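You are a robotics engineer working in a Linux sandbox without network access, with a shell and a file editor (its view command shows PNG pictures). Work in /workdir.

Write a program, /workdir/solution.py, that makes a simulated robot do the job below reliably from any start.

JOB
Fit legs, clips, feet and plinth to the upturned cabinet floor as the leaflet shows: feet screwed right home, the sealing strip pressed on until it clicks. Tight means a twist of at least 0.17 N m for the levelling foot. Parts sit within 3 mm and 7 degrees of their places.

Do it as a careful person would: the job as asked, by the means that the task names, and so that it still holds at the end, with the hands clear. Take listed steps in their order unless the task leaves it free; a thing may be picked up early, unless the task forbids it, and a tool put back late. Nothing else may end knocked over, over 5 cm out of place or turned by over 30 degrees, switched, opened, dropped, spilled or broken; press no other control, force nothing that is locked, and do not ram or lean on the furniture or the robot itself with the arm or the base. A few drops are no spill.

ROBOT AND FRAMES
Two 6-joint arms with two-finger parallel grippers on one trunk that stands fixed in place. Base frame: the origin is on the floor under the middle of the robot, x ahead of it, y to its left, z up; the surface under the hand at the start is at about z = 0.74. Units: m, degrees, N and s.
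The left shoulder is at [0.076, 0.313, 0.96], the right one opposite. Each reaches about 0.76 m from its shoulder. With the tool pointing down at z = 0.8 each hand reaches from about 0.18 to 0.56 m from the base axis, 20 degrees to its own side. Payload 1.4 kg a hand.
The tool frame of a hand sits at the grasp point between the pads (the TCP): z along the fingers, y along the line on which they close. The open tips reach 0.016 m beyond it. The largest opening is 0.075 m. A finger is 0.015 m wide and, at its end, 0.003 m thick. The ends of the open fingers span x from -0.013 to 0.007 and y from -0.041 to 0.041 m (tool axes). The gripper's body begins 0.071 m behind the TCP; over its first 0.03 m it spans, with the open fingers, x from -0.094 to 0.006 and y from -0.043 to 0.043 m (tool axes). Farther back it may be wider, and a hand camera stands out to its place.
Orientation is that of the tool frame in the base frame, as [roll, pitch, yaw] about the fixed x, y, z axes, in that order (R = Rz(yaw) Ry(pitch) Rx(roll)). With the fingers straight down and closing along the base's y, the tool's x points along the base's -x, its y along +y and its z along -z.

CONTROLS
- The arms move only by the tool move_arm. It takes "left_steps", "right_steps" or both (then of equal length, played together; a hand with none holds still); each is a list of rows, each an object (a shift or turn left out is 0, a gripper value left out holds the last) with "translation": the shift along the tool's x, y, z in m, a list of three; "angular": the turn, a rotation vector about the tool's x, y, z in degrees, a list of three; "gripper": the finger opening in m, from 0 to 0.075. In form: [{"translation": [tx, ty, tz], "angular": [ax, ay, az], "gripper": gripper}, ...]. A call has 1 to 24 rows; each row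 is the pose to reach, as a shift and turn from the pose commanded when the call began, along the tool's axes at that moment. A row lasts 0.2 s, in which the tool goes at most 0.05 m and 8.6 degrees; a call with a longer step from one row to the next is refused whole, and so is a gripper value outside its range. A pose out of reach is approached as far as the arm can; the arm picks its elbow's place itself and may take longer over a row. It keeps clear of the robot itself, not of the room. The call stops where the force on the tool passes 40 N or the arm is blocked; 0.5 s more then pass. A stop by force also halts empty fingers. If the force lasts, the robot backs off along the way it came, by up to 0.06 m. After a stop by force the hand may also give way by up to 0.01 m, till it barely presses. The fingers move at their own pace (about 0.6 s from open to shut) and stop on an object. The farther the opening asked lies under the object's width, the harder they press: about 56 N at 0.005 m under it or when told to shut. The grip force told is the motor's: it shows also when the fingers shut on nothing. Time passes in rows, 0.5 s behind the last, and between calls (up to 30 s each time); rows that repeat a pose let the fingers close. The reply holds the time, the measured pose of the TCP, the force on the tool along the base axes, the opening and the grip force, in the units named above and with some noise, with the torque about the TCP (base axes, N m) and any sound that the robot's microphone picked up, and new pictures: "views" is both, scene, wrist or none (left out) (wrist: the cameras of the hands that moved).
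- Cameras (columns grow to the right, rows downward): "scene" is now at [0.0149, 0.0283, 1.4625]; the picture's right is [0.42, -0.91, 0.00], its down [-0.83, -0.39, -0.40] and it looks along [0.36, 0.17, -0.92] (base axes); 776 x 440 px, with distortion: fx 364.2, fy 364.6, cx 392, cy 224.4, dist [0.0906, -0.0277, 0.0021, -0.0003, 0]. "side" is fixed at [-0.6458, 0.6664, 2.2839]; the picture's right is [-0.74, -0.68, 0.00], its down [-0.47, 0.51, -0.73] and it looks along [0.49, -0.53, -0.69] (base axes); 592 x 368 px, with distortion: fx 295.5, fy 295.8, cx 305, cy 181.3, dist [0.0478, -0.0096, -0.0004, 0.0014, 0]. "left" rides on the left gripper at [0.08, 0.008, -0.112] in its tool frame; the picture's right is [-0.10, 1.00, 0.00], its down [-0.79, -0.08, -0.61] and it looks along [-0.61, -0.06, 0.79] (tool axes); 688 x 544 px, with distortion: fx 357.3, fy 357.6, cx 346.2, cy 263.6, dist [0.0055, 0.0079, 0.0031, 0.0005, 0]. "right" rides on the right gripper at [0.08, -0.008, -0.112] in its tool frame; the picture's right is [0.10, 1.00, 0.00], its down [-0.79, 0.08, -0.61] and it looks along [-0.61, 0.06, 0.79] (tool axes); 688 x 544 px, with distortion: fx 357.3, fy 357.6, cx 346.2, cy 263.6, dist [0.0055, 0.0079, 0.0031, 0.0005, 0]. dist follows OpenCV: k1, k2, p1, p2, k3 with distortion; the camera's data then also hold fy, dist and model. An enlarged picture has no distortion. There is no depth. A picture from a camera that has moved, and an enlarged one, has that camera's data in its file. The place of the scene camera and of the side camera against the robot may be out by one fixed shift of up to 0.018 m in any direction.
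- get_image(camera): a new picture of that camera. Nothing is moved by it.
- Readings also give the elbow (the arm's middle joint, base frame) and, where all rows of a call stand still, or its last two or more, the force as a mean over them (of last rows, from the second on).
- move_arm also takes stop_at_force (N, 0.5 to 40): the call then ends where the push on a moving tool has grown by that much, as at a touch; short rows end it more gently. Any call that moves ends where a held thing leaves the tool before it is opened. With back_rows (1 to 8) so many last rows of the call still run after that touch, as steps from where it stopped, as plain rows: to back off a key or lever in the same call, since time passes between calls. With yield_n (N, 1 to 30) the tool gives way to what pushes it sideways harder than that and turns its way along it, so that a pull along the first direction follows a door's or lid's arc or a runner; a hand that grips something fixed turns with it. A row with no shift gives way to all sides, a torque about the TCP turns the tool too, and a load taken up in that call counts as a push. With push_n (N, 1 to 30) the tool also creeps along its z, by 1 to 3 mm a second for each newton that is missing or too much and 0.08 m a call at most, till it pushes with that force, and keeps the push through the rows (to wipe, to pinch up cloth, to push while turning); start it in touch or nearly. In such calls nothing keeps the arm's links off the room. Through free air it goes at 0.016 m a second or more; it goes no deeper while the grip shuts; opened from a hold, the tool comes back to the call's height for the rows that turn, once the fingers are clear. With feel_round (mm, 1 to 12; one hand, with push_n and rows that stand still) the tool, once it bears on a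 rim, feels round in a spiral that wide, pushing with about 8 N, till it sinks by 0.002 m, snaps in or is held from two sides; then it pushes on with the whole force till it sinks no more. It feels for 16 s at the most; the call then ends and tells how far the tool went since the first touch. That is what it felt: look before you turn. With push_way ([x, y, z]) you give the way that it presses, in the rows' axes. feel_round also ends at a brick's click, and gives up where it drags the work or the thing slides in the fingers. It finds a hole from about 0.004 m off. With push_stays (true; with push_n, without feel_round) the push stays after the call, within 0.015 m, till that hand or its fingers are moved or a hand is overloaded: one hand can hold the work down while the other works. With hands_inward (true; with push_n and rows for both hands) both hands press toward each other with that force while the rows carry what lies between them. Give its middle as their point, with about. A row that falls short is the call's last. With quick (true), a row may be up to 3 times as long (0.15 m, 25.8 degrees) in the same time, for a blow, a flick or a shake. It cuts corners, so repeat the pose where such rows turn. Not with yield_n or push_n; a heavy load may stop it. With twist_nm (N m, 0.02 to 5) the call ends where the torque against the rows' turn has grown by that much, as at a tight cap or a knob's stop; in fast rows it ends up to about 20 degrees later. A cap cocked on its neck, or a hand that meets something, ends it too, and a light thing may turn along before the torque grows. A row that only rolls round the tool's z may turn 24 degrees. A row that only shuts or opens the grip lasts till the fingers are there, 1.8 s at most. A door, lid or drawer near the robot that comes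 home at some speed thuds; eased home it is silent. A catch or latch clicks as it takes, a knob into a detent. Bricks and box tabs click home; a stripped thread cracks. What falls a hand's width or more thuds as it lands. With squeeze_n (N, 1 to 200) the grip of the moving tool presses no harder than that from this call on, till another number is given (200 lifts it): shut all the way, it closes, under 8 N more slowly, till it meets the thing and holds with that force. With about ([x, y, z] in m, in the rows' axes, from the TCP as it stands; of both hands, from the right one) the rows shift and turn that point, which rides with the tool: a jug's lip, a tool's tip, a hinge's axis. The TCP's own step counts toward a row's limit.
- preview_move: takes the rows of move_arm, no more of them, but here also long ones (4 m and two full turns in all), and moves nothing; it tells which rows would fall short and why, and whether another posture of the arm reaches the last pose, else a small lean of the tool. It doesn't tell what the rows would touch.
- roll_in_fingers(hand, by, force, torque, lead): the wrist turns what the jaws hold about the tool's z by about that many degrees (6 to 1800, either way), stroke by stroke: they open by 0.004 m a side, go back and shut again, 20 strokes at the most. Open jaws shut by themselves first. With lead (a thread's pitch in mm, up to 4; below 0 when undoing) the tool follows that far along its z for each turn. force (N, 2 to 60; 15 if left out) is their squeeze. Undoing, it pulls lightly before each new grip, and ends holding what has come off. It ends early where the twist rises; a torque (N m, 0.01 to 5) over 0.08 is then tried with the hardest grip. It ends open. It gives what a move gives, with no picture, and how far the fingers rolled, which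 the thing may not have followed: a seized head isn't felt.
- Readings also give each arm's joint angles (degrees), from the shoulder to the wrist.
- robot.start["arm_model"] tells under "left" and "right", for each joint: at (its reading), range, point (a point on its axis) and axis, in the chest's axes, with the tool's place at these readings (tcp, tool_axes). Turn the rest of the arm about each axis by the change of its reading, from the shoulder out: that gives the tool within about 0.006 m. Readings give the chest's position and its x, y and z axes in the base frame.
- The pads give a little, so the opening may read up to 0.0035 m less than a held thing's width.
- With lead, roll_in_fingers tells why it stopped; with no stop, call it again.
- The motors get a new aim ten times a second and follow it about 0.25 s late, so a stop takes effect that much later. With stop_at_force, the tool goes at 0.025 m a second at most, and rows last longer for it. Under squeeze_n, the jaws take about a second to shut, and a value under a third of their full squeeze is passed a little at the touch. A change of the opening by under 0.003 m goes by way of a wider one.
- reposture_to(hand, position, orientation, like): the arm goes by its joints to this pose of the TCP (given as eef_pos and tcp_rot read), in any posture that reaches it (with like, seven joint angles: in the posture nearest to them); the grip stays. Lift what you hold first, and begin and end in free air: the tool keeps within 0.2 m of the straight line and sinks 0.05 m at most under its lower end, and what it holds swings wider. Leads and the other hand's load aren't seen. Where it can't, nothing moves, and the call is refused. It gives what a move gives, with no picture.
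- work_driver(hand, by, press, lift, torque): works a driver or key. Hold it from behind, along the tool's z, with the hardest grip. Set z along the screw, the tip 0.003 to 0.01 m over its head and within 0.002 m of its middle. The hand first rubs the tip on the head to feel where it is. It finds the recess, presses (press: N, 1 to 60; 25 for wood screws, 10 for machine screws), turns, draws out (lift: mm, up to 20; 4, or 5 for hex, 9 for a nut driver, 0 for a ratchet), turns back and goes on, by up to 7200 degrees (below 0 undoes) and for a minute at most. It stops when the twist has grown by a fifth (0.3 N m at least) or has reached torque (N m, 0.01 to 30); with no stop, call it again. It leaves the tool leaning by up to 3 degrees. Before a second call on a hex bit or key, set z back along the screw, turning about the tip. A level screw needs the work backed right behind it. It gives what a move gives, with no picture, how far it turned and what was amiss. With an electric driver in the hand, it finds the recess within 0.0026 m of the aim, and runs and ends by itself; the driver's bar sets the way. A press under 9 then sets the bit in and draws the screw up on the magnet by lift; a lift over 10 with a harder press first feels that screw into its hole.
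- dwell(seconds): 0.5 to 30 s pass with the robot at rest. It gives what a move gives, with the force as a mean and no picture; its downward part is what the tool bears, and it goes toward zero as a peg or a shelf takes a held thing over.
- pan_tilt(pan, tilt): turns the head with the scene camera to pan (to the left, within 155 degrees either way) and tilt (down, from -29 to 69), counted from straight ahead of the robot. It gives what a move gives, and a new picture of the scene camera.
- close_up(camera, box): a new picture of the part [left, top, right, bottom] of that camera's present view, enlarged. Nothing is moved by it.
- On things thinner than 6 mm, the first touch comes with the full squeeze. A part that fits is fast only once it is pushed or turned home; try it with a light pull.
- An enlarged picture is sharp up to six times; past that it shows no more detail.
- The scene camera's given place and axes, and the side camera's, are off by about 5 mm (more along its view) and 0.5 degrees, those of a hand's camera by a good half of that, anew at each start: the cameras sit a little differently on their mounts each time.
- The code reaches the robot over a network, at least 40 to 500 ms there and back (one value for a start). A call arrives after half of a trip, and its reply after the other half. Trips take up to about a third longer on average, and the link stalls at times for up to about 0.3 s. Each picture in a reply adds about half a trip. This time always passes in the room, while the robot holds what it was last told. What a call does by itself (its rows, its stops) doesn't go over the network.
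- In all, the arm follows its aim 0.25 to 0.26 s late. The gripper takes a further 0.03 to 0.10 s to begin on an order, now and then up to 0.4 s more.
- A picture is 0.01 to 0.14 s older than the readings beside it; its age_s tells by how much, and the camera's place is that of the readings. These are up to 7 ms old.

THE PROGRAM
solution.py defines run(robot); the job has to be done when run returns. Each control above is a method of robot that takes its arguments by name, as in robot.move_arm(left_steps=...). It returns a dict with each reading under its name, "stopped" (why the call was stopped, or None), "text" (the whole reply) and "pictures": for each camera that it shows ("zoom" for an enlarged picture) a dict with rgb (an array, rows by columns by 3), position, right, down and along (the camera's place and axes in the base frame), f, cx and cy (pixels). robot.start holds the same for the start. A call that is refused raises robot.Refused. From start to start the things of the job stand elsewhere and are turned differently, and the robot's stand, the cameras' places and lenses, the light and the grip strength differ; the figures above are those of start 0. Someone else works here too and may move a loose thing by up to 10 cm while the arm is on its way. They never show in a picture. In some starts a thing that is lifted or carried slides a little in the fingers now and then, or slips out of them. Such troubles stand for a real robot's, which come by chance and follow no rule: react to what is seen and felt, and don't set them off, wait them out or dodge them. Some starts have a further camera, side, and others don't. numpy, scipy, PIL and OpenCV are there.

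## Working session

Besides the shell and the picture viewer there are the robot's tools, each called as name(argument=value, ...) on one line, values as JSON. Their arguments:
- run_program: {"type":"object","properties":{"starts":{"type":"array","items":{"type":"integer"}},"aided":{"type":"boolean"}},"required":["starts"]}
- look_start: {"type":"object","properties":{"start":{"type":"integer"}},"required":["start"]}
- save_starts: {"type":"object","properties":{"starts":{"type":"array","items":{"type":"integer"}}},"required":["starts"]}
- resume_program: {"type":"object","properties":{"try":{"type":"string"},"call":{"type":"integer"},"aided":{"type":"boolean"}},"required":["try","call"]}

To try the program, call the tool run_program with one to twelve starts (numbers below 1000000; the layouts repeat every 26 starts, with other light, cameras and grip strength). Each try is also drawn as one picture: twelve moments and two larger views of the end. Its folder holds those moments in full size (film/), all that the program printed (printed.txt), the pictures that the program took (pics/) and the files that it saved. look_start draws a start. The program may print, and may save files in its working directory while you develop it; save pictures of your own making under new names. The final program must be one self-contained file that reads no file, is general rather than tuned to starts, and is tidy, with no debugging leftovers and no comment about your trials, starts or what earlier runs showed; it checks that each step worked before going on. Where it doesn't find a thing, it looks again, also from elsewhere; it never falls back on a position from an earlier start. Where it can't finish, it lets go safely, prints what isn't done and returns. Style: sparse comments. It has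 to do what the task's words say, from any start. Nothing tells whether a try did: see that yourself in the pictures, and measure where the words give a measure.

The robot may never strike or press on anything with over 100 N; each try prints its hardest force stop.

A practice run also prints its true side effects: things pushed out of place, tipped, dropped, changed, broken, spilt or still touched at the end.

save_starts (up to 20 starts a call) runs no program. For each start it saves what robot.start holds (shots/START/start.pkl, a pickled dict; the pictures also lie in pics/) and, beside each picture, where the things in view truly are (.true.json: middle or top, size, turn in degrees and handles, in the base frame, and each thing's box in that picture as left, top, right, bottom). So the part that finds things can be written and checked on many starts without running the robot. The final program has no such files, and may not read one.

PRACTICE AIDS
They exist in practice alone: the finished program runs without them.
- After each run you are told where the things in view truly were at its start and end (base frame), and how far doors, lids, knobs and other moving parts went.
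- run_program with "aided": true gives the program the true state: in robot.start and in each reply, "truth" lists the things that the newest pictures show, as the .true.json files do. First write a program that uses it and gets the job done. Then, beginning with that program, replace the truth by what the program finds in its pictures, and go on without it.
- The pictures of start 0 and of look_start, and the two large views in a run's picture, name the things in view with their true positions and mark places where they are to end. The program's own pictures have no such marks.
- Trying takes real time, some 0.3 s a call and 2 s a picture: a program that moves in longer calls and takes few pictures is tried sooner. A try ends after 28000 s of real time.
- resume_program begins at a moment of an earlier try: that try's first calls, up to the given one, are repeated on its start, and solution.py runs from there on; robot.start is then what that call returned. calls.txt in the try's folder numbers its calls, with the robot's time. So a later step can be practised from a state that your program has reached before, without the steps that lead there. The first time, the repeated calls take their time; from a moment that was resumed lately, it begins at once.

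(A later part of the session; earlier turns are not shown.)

```bash
cd /workdir && wc -l src/*.py && cat src/job.py
```

```text
   323 src/arm.py
   292 src/find.py
   116 src/geo.py
   661 src/job.py
   120 src/parts.py
   303 src/plan.py
   171 src/shape.py
   289 src/vision.py
   343 src/world.py
  2618 total


# ---------------------------------------------------------------- choosing what to do

STANDS = {LEG: [I3, I3] + [ry(94) @ rz(turn) for turn in range(0, 360, 90)], CLIP: [I3, ry(180)], FOOT: [I3], PLINTH: [I3],
          STRIP: [I3, rx(90), rx(-90)]}
EASY, SCOOP_OPEN = 18, 0.06
MEETINGS = np.array([(0.36, -0.05, 1.0), (0.36, 0.08, 1.0), (0.43, 0.0, 1.02), (0.4, 0.05, 0.95)])


def on_brackets(part):
    return part.shape is PLINTH and part.pose[2, 1] < -0.8


class Planner:
    """Weighs the ways to take a part up and bring it to a slot: straight, by setting it down, or from hand to hand."""

    def __init__(self, world):
        self.world, self.shunned = world, []

    def costs(self, arm, poses, widths, terrain, rise=0.05, openings=None):
        """The costs of any array of tool poses; those like a pose that gave trouble are dearer."""
        flat = poses.reshape(-1, 4, 4)
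        widths = np.broadcast_to(widths, poses.shape[:-2]).ravel()
        costs = pose_costs(arm, flat, widths, widths + PLAY_ROOM if openings is None else np.ravel(openings), terrain, rise)
        costs += 8 * np.maximum((root(arm.hand)[1] - flat[:, 1, 3]) * -SIDE[arm.hand], 0)
        for T in (T for other, T in self.shunned if other is arm):
            apart = np.linalg.norm((flat - T)[:, :3] / [0.5, 0.5, 0.5, 0.04], axis=(1, 2))
            costs += 6 * np.exp(-apart ** 2)
        return costs.reshape(poses.shape[:-2])

    def fitting(self, arm, slot, poses, widths, terrain):
        askew = (poses[..., 0, 3] / 0.03) ** 2 * (slot.shape is PLINTH)
        return askew + self.costs(arm, slot.pose @ poses, widths, terrain, max(slot.way_in[0, 2], 50) * MM)

    def finishes(self, shape, slots, terrain):
        """For each arm and usual grasp, the cost of fitting a part that is held so."""
        grasps, finishes = usual_grasps(shape), {}
        for arm in self.world.arms.values():
            costs = [self.fitting(arm, slot, grasps.poses, grasps.widths, terrain)[alike(shape)] for slot in slots]
            finishes[arm] = grasps.costs + (np.min(costs, (0, 1)) if slots else np.inf)
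        return finishes

    def rests(self, shape, terrain, finishes):
        """Poses in which a part can be set down on a free, flat spot, and what it costs to go on from there."""
        count, grasps, middle = 150000 if shape.radius > 0.1 else 3000, usual_grasps(shape), self.world.floor.pose[1, 3]
        poses = np.tile(np.eye(4), (count, 1, 1))
        poses[:, :3, :3] = Rotation.from_rotvec(DICE.uniform(0, 360, (count, 1)) * UP, True).as_matrix() @ DICE.choice(STANDS[shape], count)
        poses[:, :2, 3] = DICE.uniform((0.2, middle - 0.45), (0.62, middle + 0.45), (count, 2))
        for points in (surface(shape, 0.1), surface(shape)):
            spots = carried(poses, points)
            top = terrain.height(spots, 6).max(1)
            poses[:, 2, 3] += top - spots[..., 2].min(1)
            on_table = (spots[..., :2] > self.world.extent[0] + 0.03).all((1, 2))
            poses = poses[on_table & (top - terrain.height(spots).min(1) < MM) & (top < TABLE_Z + 0.02)]
        poses = poses[fewest(DICE.random(len(poses)) / np.exp(-abs(poses[:, 1, 3] - middle) / 0.15), 250)]
        onward = np.full(len(poses), 60.0)
        for arm, finish in finishes.items():
            some = fewest(finish + DICE.random(len(finish)) * 3, 70)
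            again = self.costs(arm, poses[:, None] @ grasps.poses[some], grasps.widths[some], terrain)
            onward = np.minimum(onward, (again + finish[some]).min(1, initial=np.inf))
        for part in self.world.loose():
            onward += 5 * np.exp(-(np.linalg.norm(poses[:, :3, 3] - part.middle, axis=-1) / 0.07) ** 2)
        return poses, onward + 4

    def meeting(self, shape, giver, grasp, width, terrain, finishes):
        """The cost of handing a part over, its pose for that, and the grasp of the hand that takes it."""
        taker, grasps = giver.partner, usual_grasps(shape)
        finish = np.minimum(finishes[taker], finishes[giver] + 20)
        hand = Solids([Frame(grasp, None, HAND)] + [Frame(grasp @ at(0, side * (width + more) / 2 / MM), None, finger.shape)
                                                   for side, finger in zip((-1, 1), giver.fingers) for more in (0, 0.02)])
        some = fewest(finish, 500)
        points = carried(grasps.poses[some], hand_points(grasps.widths[some], grasps.widths[some] + 0.02))
        clear = np.min([hand.distance((points - back * grasps.poses[some, None, :3, 2]).reshape(-1, 3), 0.04)
                        .reshape(points.shape[:2]).min(1) for back in (0, 0.03)], 0)
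        costs = np.where(clear > 0.004, finish[some] + 0.05 / np.maximum(clear, MM), np.inf)
        best = fewest(costs + DICE.random(len(costs)), 50)
        some, costs = some[best], costs[best]
        poses = np.tile(np.eye(4), (2500, 1, 1))
        poses[:, :3, :3] = Rotation.random(len(poses), random_state=DICE).as_matrix()
        poses[:, :3, 3] = DICE.choice(MEETINGS, len(poses)) - poses[:, :3, :3] @ shape.middle

        def strain(arm, tools):
            room = np.minimum(arm.roughly(tools)[1], arm.roughly(tools @ at(z=-60))[1])
            return np.where(room > 6, 25 / np.maximum(room, 6), np.inf)

        given = strain(giver, poses @ grasp)
        poses, given = poses[fewest(given, 600)], given[fewest(given, 600)]
        costs = given[:, None] + strain(taker, poses[:, None] @ grasps.poses[some]) + costs
        for i, j in zip(*np.unravel_index(fewest(costs.ravel(), 400), costs.shape)):
            tools = poses[i] @ np.array([grasp, grasps.poses[some[j]], grasps.poses[some[j]] @ at(z=-55)])
            given, *taking = carried(tools, hand_points(OPEN, OPEN))
            held, (ours, *theirs) = apply(poses[i], surface(shape)), map(Arm.bones, (giver, taker, taker), tools)
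            apart = min(cdist(ours, np.vstack(theirs)).min() - 0.06, cdist(ours, np.vstack([held, *taking])).min(),
                        cdist(np.vstack(theirs), np.vstack([held, given])).min())
            if apart > 0.08 and terrain.room(np.vstack([held, given, *taking]), 0.024) > 0:
                return costs[i, j] + 6, poses[i], grasps[some[j]]
        return np.inf, None, None

    def taking(self, arm, part, grasps, terrain, near=None):
        """What it costs to get the fingers round a part; for the arm that is near, turning the hand counts too."""
        tools = part.pose @ grasps.starts
        costs = self.costs(arm, tools, grasps.widths, terrain, openings=grasps.openings)
        if arm is near:
            costs += np.linalg.norm(tools[:, :3, :3] - arm.pose[:3, :3], axis=(1, 2)).clip(0, 0.7) * 6 - 4
        return costs

    def odd_takes(self, part, terrain, near):
        """For each arm the best odd grasps, with the cost of taking them. More are drawn while they are few."""
        takes = {arm: usual_grasps(part.shape)[:0] for arm in self.world.arms.values()}
        for seed in range(12):
            odd = odd_grasps(part, terrain, seed)
            for arm in takes:
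                some = odd.dearer(self.taking(arm, part, odd, terrain, near)).best(1500)
                play = some.play(part.shape)
                takes[arm] += some[play > 0].dearer(3 * (0.003 / play[play > 0]) ** 2)
            if sum(len(some.costs) for some in takes.values()) > 400:
                break
        return [(arm, some.best(200)) for arm, some in takes.items()]

    def pick(self, part, slots, near=None, straight=False):
        """The cost, the arm and the grasp of the best way to take a part up."""
        shape, terrain, options = part.shape, self.world.terrain(part), [(np.inf, None, None)]
        finishes, usual, takes = self.finishes(shape, slots, terrain), usual_grasps(shape), []

        def consider(arm, grasps, onward):
            options.extend(((grasps.costs + onward)[i], arm, grasps[i]) for i in fewest(grasps.costs + onward, 1))

        for arm in finishes:
            takes.append((arm, usual.dearer(self.taking(arm, part, usual, terrain, near))))
            consider(*takes[-1], finishes[arm] - usual.costs)
        if min(option[0] for option in options) > EASY and not straight:
            rests, onward = self.rests(shape, terrain, finishes)
            for arm, grasps in self.odd_takes(part, terrain, near):
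                takes.append((arm, grasps))
                for slot in slots:
                    poses = np.array(SAME[shape][::1 + 2 * (shape is FOOT)])[:, None] @ grasps.poses
                    consider(arm, grasps, self.fitting(arm, slot, poses, grasps.widths, terrain).min(0))
            for arm, grasps in takes:
                grasps = grasps.best(40, 2)
                puts = self.costs(arm, rests[:, None] @ grasps.poses, grasps.widths, terrain) + onward[:, None]
                consider(arm, grasps, puts.min(0, initial=np.inf))
                grasps = grasps[:12:2]
                consider(arm, grasps, [self.meeting(shape, arm, *way, terrain, finishes)[0] for way in zip(grasps.poses, grasps.widths)])
        return min(options, key=lambda option: option[0])

    def scoop(self, part):
        """For a plinth that lies on its brackets: the arm, its way to get one fingertip under an edge, and the grasp."""
        terrain, points, options = self.world.terrain(part), hand_points(SCOOP_OPEN, SCOOP_OPEN), [(np.inf, None, None, None)]
        for arm, edge, x, dip, flip in itertools.product(self.world.arms.values(), (0, 100), range(-60, 61, 5),
                                                         range(27, 43, 3), (0, 180)):
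            way, corner = unit((50 - edge) * part.pose[:3, 2] * [1, 1, 0]), apply(part.pose, np.array([x, 0, edge]) * MM)
            R, low = np.stack([np.cross(UP, way), UP, way], 1) @ rx(dip), terrain.height(corner + 0.012 * way) + 0.0046
            under = np.clip(corner[2] - low, 0.005, 0.01) / math.tan(math.radians(dip))
            T = pose(R, [*(corner + under * way)[:2], low]) @ pose(None, [0, SCOOP_OPEN / 2, 0] - TIP) @ pose(rz(flip))
            before = shifted(T, -0.005 * way)
            path = np.array([shifted(before @ at(z=-30), 0.04 * UP), before @ at(z=-30), before, shifted(T, 0.002 * way - MM * UP)])
            g, room = arm.roughly(np.array([*path, shifted(T, 0.07 * UP)]))
            if room.min() <= 3 or terrain.room(arm.motor(g), 0.012).min() < 0:
                continue
            if (free := terrain.room(carried(np.array([*path[1:3], T]), points), NEED).min()) >= 0:
                inside = under / math.cos(math.radians(dip)) / MM - TIP[2] / MM
                grasps = [at(x, -8, abs(edge - 20)) @ pose(ry(1.8 * edge) @ rz(turn)) @ at(z=inside - 20) for turn in (0, 180)]
                grasp = min(grasps, key=lambda grasp: gap(part.pose @ grasp, T)[1])
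                options.append((dip / 4 + (x / 35) ** 2 + 12 / room.min() + 0.008 / (free + MM), arm, path, grasp))
        return min(options, key=lambda option: option[0])[1:]

    def nudge(self, part):
        """The arm that can push a lying plinth away from the board, its pose beside the edge, and the push."""
        world, terrain = self.world, self.world.terrain(part)
        near, far = sorted(apply(part.pose, np.array([(0, -8, 0), (0, -8, 100)]) * MM),
                           key=lambda edge: abs(edge[1] - world.floor.pose[1, 3]))
        way, across = unit((far - near) * [1, 1, 0]), apply(part.pose, part.shape.corners)[:, 1]
        space = world.extent[1, 1] - across.max() if way[1] > 0 else across.min() - world.extent[0, 1]
        push = (0.014 + min(space + 0.012, 0.04)) * way
        tools = np.array([pose(rz(heading(way) + turn) @ rx(lean) @ ry(180 - tilt), near - 0.014 * way) @ pose(None, -TIP)
                          for turn, lean, tilt in itertools.product((-90, 90), range(-40, 41, 10), range(-45, 46, 15))])
        costs = {arm: self.costs(arm, np.array([tools, pose(None, push) @ tools]), 0.0, terrain).sum(0)
                 for arm in world.arms.values()}
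        arm = min(costs, key=lambda arm: costs[arm].min())
        if space < 0 or not np.isfinite(costs[arm].min()):
            raise Trouble('no finger fits under the plinth')
        return arm, tools[costs[arm].argmin()], push

    def stroke(self, foot):
        """The arm that can turn a foot farthest in one stroke, its grasp at the start, and the stroke's angle."""
        terrain, options = self.world.terrain(foot), []
        for arm, tilt in itertools.product(self.world.arms.values(), range(-60, 61, 10)):
            grasps = np.array([at(z=24) @ pose(rz(-turn) @ ry(180 - tilt)) @ at(z=-3) for turn in range(0, 360, 6)])
            tools = pose(None, foot.pose[:3, 3]) @ grasps
            good = np.tile((self.costs(arm, tools, 0.055, terrain, 0.04) < 11) & (arm.roughly(tools)[1] > 7), 2)
            for first, grasp in enumerate(grasps):
                span = 6 * (np.append(good[first:first + 40], False).argmin() - 1)
                options.append((span * (1 - abs(tilt) / 200), arm, grasp, span))
        _, arm, grasp, span = max(options, key=lambda option: option[0])
        if span < 30:
            raise Trouble('no hand can turn the foot')
        return arm, grasp, span


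# ---------------------------------------------------------------- the job

FAULTS, PATIENCE = (Trouble, ArithmeticError, LookupError, ValueError, cv2.error), 25
THREAD, PITCH, FREE_TURN, TIGHT = 9.0, 3.0, 1000, 0.45
STAGES = {LEG: (20.5, 8, -3), CLIP: (77, 64, 50, 38, 27, 13, -3), FOOT: (9.5, -3), PLINTH: (31.5, 19, 8, -4), STRIP: (14.5, -2)}
PECKS = np.array([(0, 0, 0), (0, 1, 0), (0, -1, 0), (1, 0, 1), (-1, 0, -1), (0, 0.4, -1), (0, -0.4, 1)])
PECK_SIZE = {LEG: (3, 3, 3), CLIP: (2, 2, 4), FOOT: (3, 3, 0), PLINTH: (2, 1.3, 0.6), STRIP: (0, 1.2, 0.5)}


class Slot:
    """A part's place on the floor. It is lowered there through the stages (mm); a foot or strip is then made fast."""

    def __init__(self, world, shape, seat):
        self.world, self.shape, self.seat, self.stages = world, shape, seat, STAGES[shape]
        # The plinth's brackets have to come in under the feet.
        self.step, aside = (2, -12) if shape is PLINTH else (3, 0)
        top = self.stages[0] + 3 * self.step
        self.way_in = np.array([(0, 2 * aside, self.stages[0] + 18), (0, aside, top + 1), (0, 0, top)])
        self.fill(None)

    def fill(self, part):
        self.part, self.done = part, part is not None and self.shape not in (FOOT, STRIP)
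        self.turned, self.free_turn, self.clicked = 0.0, 0, False
        if part is not None:
            part.put(self.pose, self.world.floor)

    @property
    def pose(self):
        return self.world.floor.pose @ self.seat @ at(z=THREAD * (self.shape is FOOT))

    def holds(self, part):
        offset = apply(inv(self.pose), part.middle) / MM - part.shape.middle / MM
< truncated lines 244-372 >
...idth < 0.032:
            raise Trouble('the fingers did not shut on the plinth as they should')
        arm.hold(part, grasp)
        arm.exit = [shifted(T, 0.075 * UP)]
        arm.withdraw(views='wrist')
        world.check_load(arm)

    def nudge(self, part, studies):
        arm, T, _ = self.planner.nudge(part)
        self.world.park(arm.partner)
        self.world.travel(arm, shifted(T, 0.045 * UP), 0.0, views='wrist')
        self.world.examine(arm, part, studies)
        pusher, T, push = self.planner.nudge(part)
        if pusher is arm and arm.is_near(shifted(T, 0.045 * UP)):
            arm.exit = [shifted(T, 0.045 * UP)]
            arm.steer([shifted(T, rise * MM * UP) for rise in (33, 26, 19, 12)], TIP)
            arm.line(T, 0.004, rest=0)
            arm.line(shifted(T, push), 0.004)
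            part.local = shifted(part.local, push - 0.011 * unit(push))
            arm.exit = [shifted(T, 0.6 * push + 0.045 * UP), shifted(T, 0.6 * push)]
            arm.withdraw()

    def deliver(self, arm, slots):
        world, planner, part = self.world, self.planner, arm.load
        terrain, shape = world.terrain(), part.shape
        world.park(arm.partner)
        slots = [slot for slot in slots if slot.shape is shape and slot.part is None]
        same, options = np.array(SAME[shape]), []
        for slot in slots * (arm.mishaps < 2):
            costs = planner.fitting(arm, slot, same @ arm.grasp, arm.width + 0.002, terrain)
            options.append((costs.min(), self.insert, slot, same[costs.argmin()]))
        if min([option[0] for option in options], default=np.inf) > 16:
            finishes = planner.finishes(shape, slots, terrain)
            rests, onward = planner.rests(shape, terrain, finishes)
            costs = planner.costs(arm, rests @ arm.grasp, arm.width + 0.002, terrain) + onward
            costs += (4 + 10 * arm.mishaps) * np.linalg.norm(rests[:, :3, 3] - part.pose[:3, 3], axis=1)
            if len(rests):
                options.append((costs.min(), self.set_down, rests[costs.argmin()]))
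            if slots and arm.mishaps < 2:
                cost, *meeting = planner.meeting(shape, arm, arm.grasp, arm.width, terrain, finishes)
                options.append((cost, self.hand_over, *meeting))
        cost, action, *how = min(options, key=lambda option: option[0], default=(np.inf, None))
        LOG('DELIVER', NAME[shape], arm.hand, [(o[1].__name__, round(float(o[0]), 1)) for o in options])  #D
        if not np.isfinite(cost):
            raise Trouble(f'no place for the {NAME[shape]}')
        action(arm, *how)

    def confirm(self, arm, doubtful=False):
        if not self.world.check_load(arm, doubtful):
            raise Trouble(f'the {NAME[arm.load.shape]} is not seen in the hand')

    def release(self, arm):
        """Lets the part go where it is, and lifts the hand."""
        part, arm.load, T = arm.load, None, arm.pose
        part.put(part.pose)
        arm.exit, arm.trim = [shifted(T, 0.055 * way_out(T))], np.zeros(6)
        arm.follow([T])
        arm.grip(arm.width + PLAY_ROOM + 0.003)
        arm.withdraw(views='wrist')

    def set_down(self, arm, rest):
        part, self.attempt = arm.load, (arm, rest @ arm.grasp)
        self.world.travel(arm, shifted(rest, 0.045 * UP) @ inv(part.local), views='wrist')
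        seen, arm.exit = self.world.check_load(arm), [arm.pose]
        if seen:
            arm.line(shifted(rest, 0.008 * UP) @ inv(part.local))
            arm.line(shifted(rest, -0.002 * UP) @ inv(part.local), 0.003)
        else:
            with contextlib.suppress(Stopped):
                arm.line(shifted(rest, -0.01 * UP) @ inv(part.local), 0.003, stop_at_force=7)
        self.release(arm)

    def hand_over(self, giver, meeting, grasp):
        world, part, taker = self.world, giver.load, giver.partner
        world.travel(giver, meeting @ inv(part.local), views='wrist')
        self.confirm(giver, part.shape is PLINTH)
        if turn_between(part.shape, part.pose, meeting) > 25 or giver.mishaps > 1:
            return
        world.travel(taker, part.pose @ grasp.poses @ at(z=-55), OPEN, views='wrist')
        taker.exit, view, held = [taker.pose], world.look(taker), part.local
        part.expect(round_middle(part, 1.5, 4))
        share, _ = world.refit([view], part, 2 * part.spread)
        seen, part.local = part.pose, held
        T = (seen if share > 0.35 else part.pose) @ grasp.poses
        taker.line(T @ at(z=-35), grip=grasp.widths + 0.02, rest=0)
        taker.steer([T @ at(z=-30), T @ at(z=-25)], TIP)
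        taker.line(T, 0.007)
        LOG('reach', tw(T, taker.pose), taker.force)  #D
        self.shut(taker, part, grasp)
        giver.load, giver.exit, taker.exit = None, [giver.pose @ at(z=-60)], []
        giver.grip(giver.width + 0.02)
        giver.withdraw()
        world.park(giver)
        world.check_load(taker)

    def insert(self, arm, slot, same):
        """Brings the part over its slot, looks twice, lowers it and lets go, and looks again."""
        world, part = self.world, arm.load
        self.attempt = arm, slot.pose @ same @ arm.grasp

        def tool(x, y, rise, turn=0.0):
            return slot.pose @ at(x, y, rise) @ pose(rz(turn)) @ same @ inv(part.local)

        hovers = [tool(*slot.way_in[0])]
        if part.shape is LEG:
            around = np.array([tool(*slot.way_in[0] + rz(turn) @ [55, 0, 0]) for turn in range(0, 360, 45)])
            hovers += list(around[self.planner.costs(arm, around, arm.width, world.terrain(), 0.02) < 12])
        world.travel(arm, max(hovers, key=lambda T: world.clearness(arm, part, T)), views='wrist')
        self.confirm(arm, part.shape is PLINTH)
        if gap(part.pose @ inv(same), slot.pose)[1] > 12 or arm.mishaps > 1:
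            return
        arm.exit = [tool(*spot) for spot in slot.way_in]
        for T in arm.exit[:-1]:
            arm.line(T, 0.008, rest=0)
        arm.line(arm.exit[-1], 0.005, views='wrist')
        if part.shape is LEG:
            world.look(arm)
        else:
            self.confirm(arm)
        arm.heard = ''
        self.lower(arm, slot, tool, apply(part.local @ inv(same), np.zeros(3)))
        clicked = 'snap' in arm.heard
        self.release(arm)
        views = world.views_of(arm, part)
        part.put(slot.pose @ same)
        part.expect(spreads(1.5, (0.8, 0.8, 5)) if part.shape is not LEG else spreads(1, (0.5, 0.5, 1.5)))
        share, _ = world.refit(views, part, spreads(2, (2, 2, 6)))
        if share < 0.45 or not slot.holds(part):
            raise Trouble(f'the {NAME[part.shape]} is not in its place')
        slot.fill(part)
        slot.clicked, slot.free_turn = clicked, FREE_TURN
        LOG('FITTED', NAME[part.shape], TRUTH(part))  #D

    def lower(self, arm, slot, tool, point):
        """Lowers the part stage by stage; where it stands on a rim, it tries again a little to the side."""
        shape, aim = slot.shape, np.zeros(3)
        for stage, (clear, rise) in enumerate(zip(slot.stages, slot.stages[1:])):
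            for x, y, turn in aim + PECKS * PECK_SIZE[shape]:
                for _ in range(2 * (stage == 0 or (aim != (x, y, turn)).any())):
                    miss = arm.steer([tool(x, y, clear + steps * slot.step, turn) for steps in (3, 2, 1, 0)], point)
                    LOG('  entry', miss * 1e3, 'F', arm.force)  #D
                    free = arm.force[2]
                    if np.linalg.norm(miss[:2]) < 1.3 * MM:
                        break
                arm.line(tool(x, y, rise, turn), 0.003)
                place = apply(inv(slot.pose) @ arm.pose, point) / MM
                LOG('  stage', rise, np.array([x, y, turn]), place, 'F', arm.force, 'M', arm.moment, HEARD(arm))  #D
                if rise < 0:
                    sunk = place[2] < (3 if shape is FOOT else 5)
                else:
                    sunk = place[2] < rise + 5 and (arm.force[2] < free + 9 or shape is PLINTH)
                if sunk:
                    aim = np.array([x, y, turn])
                    break
            else:
                raise Trouble(f'the {NAME[shape]} does not go in')
        if abs(place[1]) > 3.5 and shape in (PLINTH, STRIP):
            raise Trouble(f'the {NAME[shape]} went down beside its place')

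    def screw(self, slot):
        """Turns a foot in strokes, the last bit in small steps, until the twist shows that it is tight."""
        world, foot, wary, tight = self.world, slot.part, False, False
        arm, grasp, span = self.planner.stroke(foot)
        LOG('SCREW', arm.hand, span, 'tilt %.0f' % angle(grasp[:3, 2], -UP))  #D

        def tool(turn, press=1.2):
            return pose(rz(-turn), foot.pose[:3, 3] - (press + PITCH * turn / 360) * MM * UP) @ grasp

        self.attempt = arm, tool(0)
        world.park(arm.partner)
        world.travel(arm, tool(0, -35), 0.066, views='wrist')
        world.look(arm)
        while not tight:
            arm.exit = [tool(0, -40)]
            arm.line(tool(0, 0), 0.008, views='wrist')
            world.look(arm)
            arm.settle(tool(0, 0), within=MM)
            arm.grip(0.0)
            if not 0.043 < arm.width < 0.052:
                raise Trouble('the fingers did not shut on the foot as they should')
            start, brisk = arm.pose, 0 if wary else int(np.clip(slot.free_turn - slot.turned, 0, span))
            try:
                arm.follow([tool(turn) for turn in range(0, brisk + 1, 6)], **({'twist_nm': 0.22} if brisk else {}))
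                for turn in range(brisk + 3, span + 1, 3):
                    arm.follow([tool(turn)])
                    if tight := arm.moment[2] > TIGHT:
                        break
                wary = False
            except Stopped:
                wary = True
            turn = (20 - heading((arm.pose @ inv(start))[:3, 0])) % 360 - 20
            slot.turned += turn
            LOG('  stroke %.0f total %.0f' % (turn, slot.turned), 'w %.1f' % (arm.width * 1e3), 'F', arm.force, 'M', arm.moment, arm.reply['stopped'], HEARD(arm))  #D
            foot.local = slot.seat @ at(z=max(THREAD - PITCH * slot.turned / 360, 0))
            arm.exit = [shifted(arm.pose, 0.04 * UP)]
            arm.grip(0.066)
            if arm.adrift:
                arm.anchor()
            if slot.turned > 2 * FREE_TURN and not tight:
                slot.turned = slot.free_turn = 0
                raise Trouble('the foot does not go down its thread')
            world.floor.spread = world.floor.spread + level(*((2, 4) if wary or tight else (0.3, 0.7)))
            if not tight:
                arm.follow([tool(back, -PITCH * back / 360) for back in np.arange(max(turn, 0), -1, -6)], rest=0)
        arm.withdraw(views='wrist')
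        view, foot.local = world.look(arm), slot.seat
        foot.expect(spreads(1, (0.5, 0.5, 4)))
        share, _ = world.refit([view], foot, spreads(1, (1, 1, 4)))
        if share < 0.45 or foot.local[2, 3] - slot.seat[2, 3] > 0.0025:
            raise Trouble('the foot is not right home')
        foot.local, slot.done = slot.seat, True
        LOG('TIGHT', TRUTH(foot))  #D

    def click(self, slot):
        """Presses the strip on with shut fingers, in the middle and toward its ends."""
        world, terrain, heights = self.world, self.world.terrain(), []
        for x in (0, -90, 90):
            tools = np.array([slot.pose @ at(x, 0, 14) @ pose(rz(turn) @ ry(180 - tilt)) @ pose(None, -TIP)
                              for turn in range(0, 360, 15) for tilt in (0, -15, 15, -30, 30)])
            costs = {arm: self.planner.costs(arm, pose(None, 0.012 * UP) @ tools, 0.0, terrain) + 20 * (1 + tools[:, 2, 2])
                     for arm in world.arms.values()}
            arm = min(costs, key=lambda arm: costs[arm].min())
            T = tools[costs[arm].argmin()]
            self.attempt, arm.heard = (arm, T), ''
            world.park(arm.partner)
            world.travel(arm, shifted(T, 0.03 * UP), 0.0, views='wrist')
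            world.look(arm)
            arm.exit = [shifted(T, 0.03 * UP)]
            arm.steer([shifted(T, rise * MM * UP) for rise in (18, 13, 8)], TIP)
            arm.line(T, 0.003)
            for force in (10, 18, 26, 32):
                arm.press(T, -force * UP, TIP)
                LOG('  press', x, force, tw(T, arm.pose), 'F', arm.force, HEARD(arm))  #D
                slot.clicked |= 'snap' in arm.heard
                if slot.clicked and force > 15:
                    break
            heights.append((apply(arm.pose, TIP) - apply(T, TIP))[2])
            arm.line(T)
            arm.withdraw()
        slot.done = slot.clicked or max(heights) < 0.5 * MM
        if not slot.done:
            raise Trouble('the sealing strip does not click')

    def recover(self):
        """Brings the hands back into free air after a trouble."""
        self.planner.shunned += [self.attempt] * (self.attempt is not None)
        self.attempt = None
        for arm in self.world.arms.values():
            part, arm.load = arm.load, None
            arm.grip(0.0 if part else arm.width + (PLAY_ROOM + 0.003) * (arm.grip_force > 3))
            if part and arm.width > 0.006:
                arm.load, arm.mishaps = part, arm.mishaps + 1
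            elif part:
                self.world.parts.remove(part)
            arm.withdraw()

    def stand_back(self):
        """Sets down whatever a hand still holds, and takes the hands away."""
        for arm in 3 * list(self.world.arms.values()):
            try:
                if arm.load is not None or arm.exit or arm.adrift:
                    self.recover()
                if arm.load is not None:
                    self.deliver(arm, [])
                self.world.park(arm)
            except (*FAULTS, self.world.robot.Refused) as trouble:
                print('Trouble:', trouble)

    def work(self):
        troubles, unsure, shaken = 0, self.world.floor is None, False
        for _ in range(150):
            try:
                if shaken:
                    self.recover()
                    shaken = False
                if unsure and not self.world.laden or all(slot.done for slot in self.slots):
                    self.take_stock()
                    unsure = False
                if all(slot.done for slot in self.slots):
                    break
                CHECKPOINT(self)  #D
                self.attempt = None
                self.advance()
            except (*FAULTS, self.world.robot.Refused) as trouble:
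                print('Trouble:', trouble)
                ONTROUBLE(self)  #D
                troubles, unsure, shaken = troubles + 1, True, True
                if troubles > PATIENCE:
                    break

    def run(self):
        try:
            self.work()
        finally:
            self.stand_back()
            left = [NAME[slot.shape] for slot in self.slots if not slot.done]
            print('Not done: ' + ', '.join(left) if left else 'All parts are fitted.')


def run(robot):
    Job(robot).run()
```

```bash
cd /workdir && sed -n 240,376p src/job.py
```

```text
        self.world = World(robot)
        self.planner = Planner(self.world)
        self.slots, self.attempt = [], None
        for shape, seats in ((LEG, [at(x, y, LEG_SEAT) for x, y in SOCKETS]),
                             (CLIP, [at(x, y, LEG_SEAT + CLIP_SEAT) for x, y in SOCKETS[:2]]),
                             (FOOT, [at(x, y, LEG_SEAT + FOOT_SEAT) for x, y in SOCKETS]),
                             (PLINTH, [PLINTH_SEAT]), (STRIP, [PLINTH_SEAT @ STRIP_SEAT])):
            self.slots += [Slot(self.world, shape, seat) for seat in seats]

    def take_stock(self):
        self.world.survey()
        for slot in self.slots:
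            if slot.part not in self.world.parts:
                slot.fill(next((part for part in self.world.loose(slot.shape) if slot.holds(part)), None))

    def advance(self):
        """Does the next step in the leaflet's order."""
        shape = next(slot.shape for slot in self.slots if not slot.done)
        slots = [slot for slot in self.slots if slot.shape is shape and not slot.done]
        started = [slot for slot in slots if slot.part is not None]
        if self.world.laden:
            self.deliver(self.world.laden, slots)
        elif started:
            (self.screw if shape is FOOT else self.click)(started[0])
        elif self.world.loose(shape):
            for arm in self.world.arms.values():
                arm.mishaps = 0
            self.fetch(self.world.loose(shape), slots)
        else:
            raise Trouble(f'no {NAME[shape]} is to be seen')

    def fetch(self, parts, slots):
        """Takes up the handiest of these parts, or else a part that is in its way."""
        world, planner, shape = self.world, self.planner, parts[0].shape
        for straight in (True, False):
            (cost, arm, _), part = min(((planner.pick(part, slots, straight=straight), part) for part in parts),
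                                       key=lambda plan: plan[0][0])
            if cost <= EASY or on_brackets(part):
                break
        if not np.isfinite(cost):
            arm = min(world.arms.values(), key=lambda arm: np.linalg.norm(part.middle - root(arm.hand)))
        LOG('FETCH', NAME[shape], part.middle, arm.hand, 'cost %.1f' % cost, TRUTH(part))  #D
        studies, near = world.visit(arm, part), None
        if on_brackets(part):
            return self.scoop(part, studies)

        def above():
            return shifted(part.pose @ grasp.starts, 0.05 * way_out(part.pose @ grasp.starts))

        for _ in range(6):
            cost, arm, grasp = planner.pick(part, slots, near)
            if not np.isfinite(cost):
                neighbours = world.neighbours(part, 0.08)
                if not slots or not neighbours:
                    raise Trouble(f'no way to take up the {NAME[shape]}')
                return self.fetch([neighbours[DICE.integers(len(neighbours))]], [])
            self.attempt, ease = (arm, part.pose @ grasp.starts), planner.taking(arm, part, grasp, world.terrain(part))
            LOG('plan', arm.hand, 'cost %.1f' % cost, 'grasp', grasp.poses[:3, 3] * 1e3, 'w %.0f/%.0f' % (grasp.widths * 1e3, grasp.openings * 1e3), 'tilt in part %.0f world %.0f' % (angle(grasp.poses[:3, 2], -UP), angle(above()[:3, 2], -UP)), 'take %.1f' % ease)  #D
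            if near is not arm or not arm.is_near(above()):
                world.park(arm.partner)
                world.travel(arm, above(), OPEN, views='wrist')
                world.examine(arm, part, studies)
            if arm.is_near(above()) and planner.taking(arm, part, grasp, world.terrain(part)) < ease + 4:
                return self.take(arm, part, grasp)
            near = arm
        raise Trouble(f'the {NAME[shape]} does not hold still')

    def take(self, arm, part, grasp):
        T = part.pose @ grasp.starts
        above, *steps = (shifted(T, rise * MM * way_out(T)) for rise in (50, 33, 28, 23))
        arm.line(above, grip=grasp.openings, rest=0)
        arm.exit = [above]
        arm.steer(steps, TIP)
        free = arm.force
        arm.line(T, 0.006)
        if np.linalg.norm(arm.force - free) < 4:
            arm.settle(T, TIP, within=0.0015)
        LOG('at', tw(T, arm.pose), arm.force)  #D
        if np.linalg.norm(arm.pose[:3, 3] - T[:3, 3]) > 0.006:
            raise Trouble(f'the fingers did not get round the {NAME[part.shape]}')
        self.shut(arm, part, grasp)
        spots = apply(part.pose, surface(part.shape))
        buried = (self.world.terrain().height(spots, 2) - spots[:, 2]).max()
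        arm.exit = [shifted(arm.pose, np.clip(buried + 0.015, 0.045, 0.1) * UP)]
        for slot in self.slots:
            if slot.shape is part.shape is PLINTH and gap(part.pose, slot.pose)[0] < 0.04:
                arm.exit = [pose(part.pose[:3, :3], apply(slot.pose, spot * MM)) @ grasp.poses for spot in slot.way_in]
        arm.withdraw(views='wrist')
        self.world.check_load(arm)

    def shut(self, arm, part, grasp):
        arm.grip(0.0)
        LOG('shut %.1f of %.1f' % (arm.width * 1e3, grasp.widths * 1e3), arm.grip_force, arm.force)  #D
        low, high = (0.018, grasp.openings - MM) if part.shape is LEG else (grasp.widths - 0.005, grasp.widths + 0.004)
        if not low < arm.width < high:
            raise Trouble(f'the fingers did not shut on the {NAME[part.shape]} as they should')
        arm.hold(part, grasp.poses)

    def scoop(self, part, studies):
        world, near = self.world, None
        for _ in range(5):
            arm, path, grasp = self.planner.scoop(part)
            if arm is None:
                return self.nudge(part, studies)
            if arm is near and arm.is_near(path[0]):
                break
            world.park(arm.partner)
            world.travel(arm, path[0], SCOOP_OPEN, views='wrist')
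            world.examine(arm, part, studies)
            near = arm
        else:
            raise Trouble('the plinth does not hold still')
        above, start, before, T = path
        arm.exit = [above, start]
        arm.line(start, rest=0)
        arm.steer([blend(start, before, share) for share in (0.1, 0.25, 0.4, 0.55)], TIP)
        arm.line(before, 0.003, rest=0)
        arm.line(T, 0.003)
        LOG('under', tw(T, arm.pose), arm.force)  #D
        arm.grip(0.0)
        LOG('shut %.1f' % (arm.width * 1e3), arm.grip_force, arm.force)  #D
        if not 0.012 < arm.width < 0.032:
            raise Trouble('the fingers did not shut on the plinth as they should')
        arm.hold(part, grasp)
        arm.exit = [shifted(T, 0.075 * UP)]
        arm.withdraw(views='wrist')
        world.check_load(arm)

    def nudge(self, part, studies):
        arm, T, _ = self.planner.nudge(part)
        self.world.park(arm.partner)
        self.world.travel(arm, shifted(T, 0.045 * UP), 0.0, views='wrist')
        self.world.examine(arm, part, studies)
        pusher, T, push = self.planner.nudge(part)
        if pusher is arm and arm.is_near(shifted(T, 0.045 * UP)):
            arm.exit = [shifted(T, 0.045 * UP)]
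            arm.steer([shifted(T, rise * MM * UP) for rise in (33, 26, 19, 12)], TIP)
```

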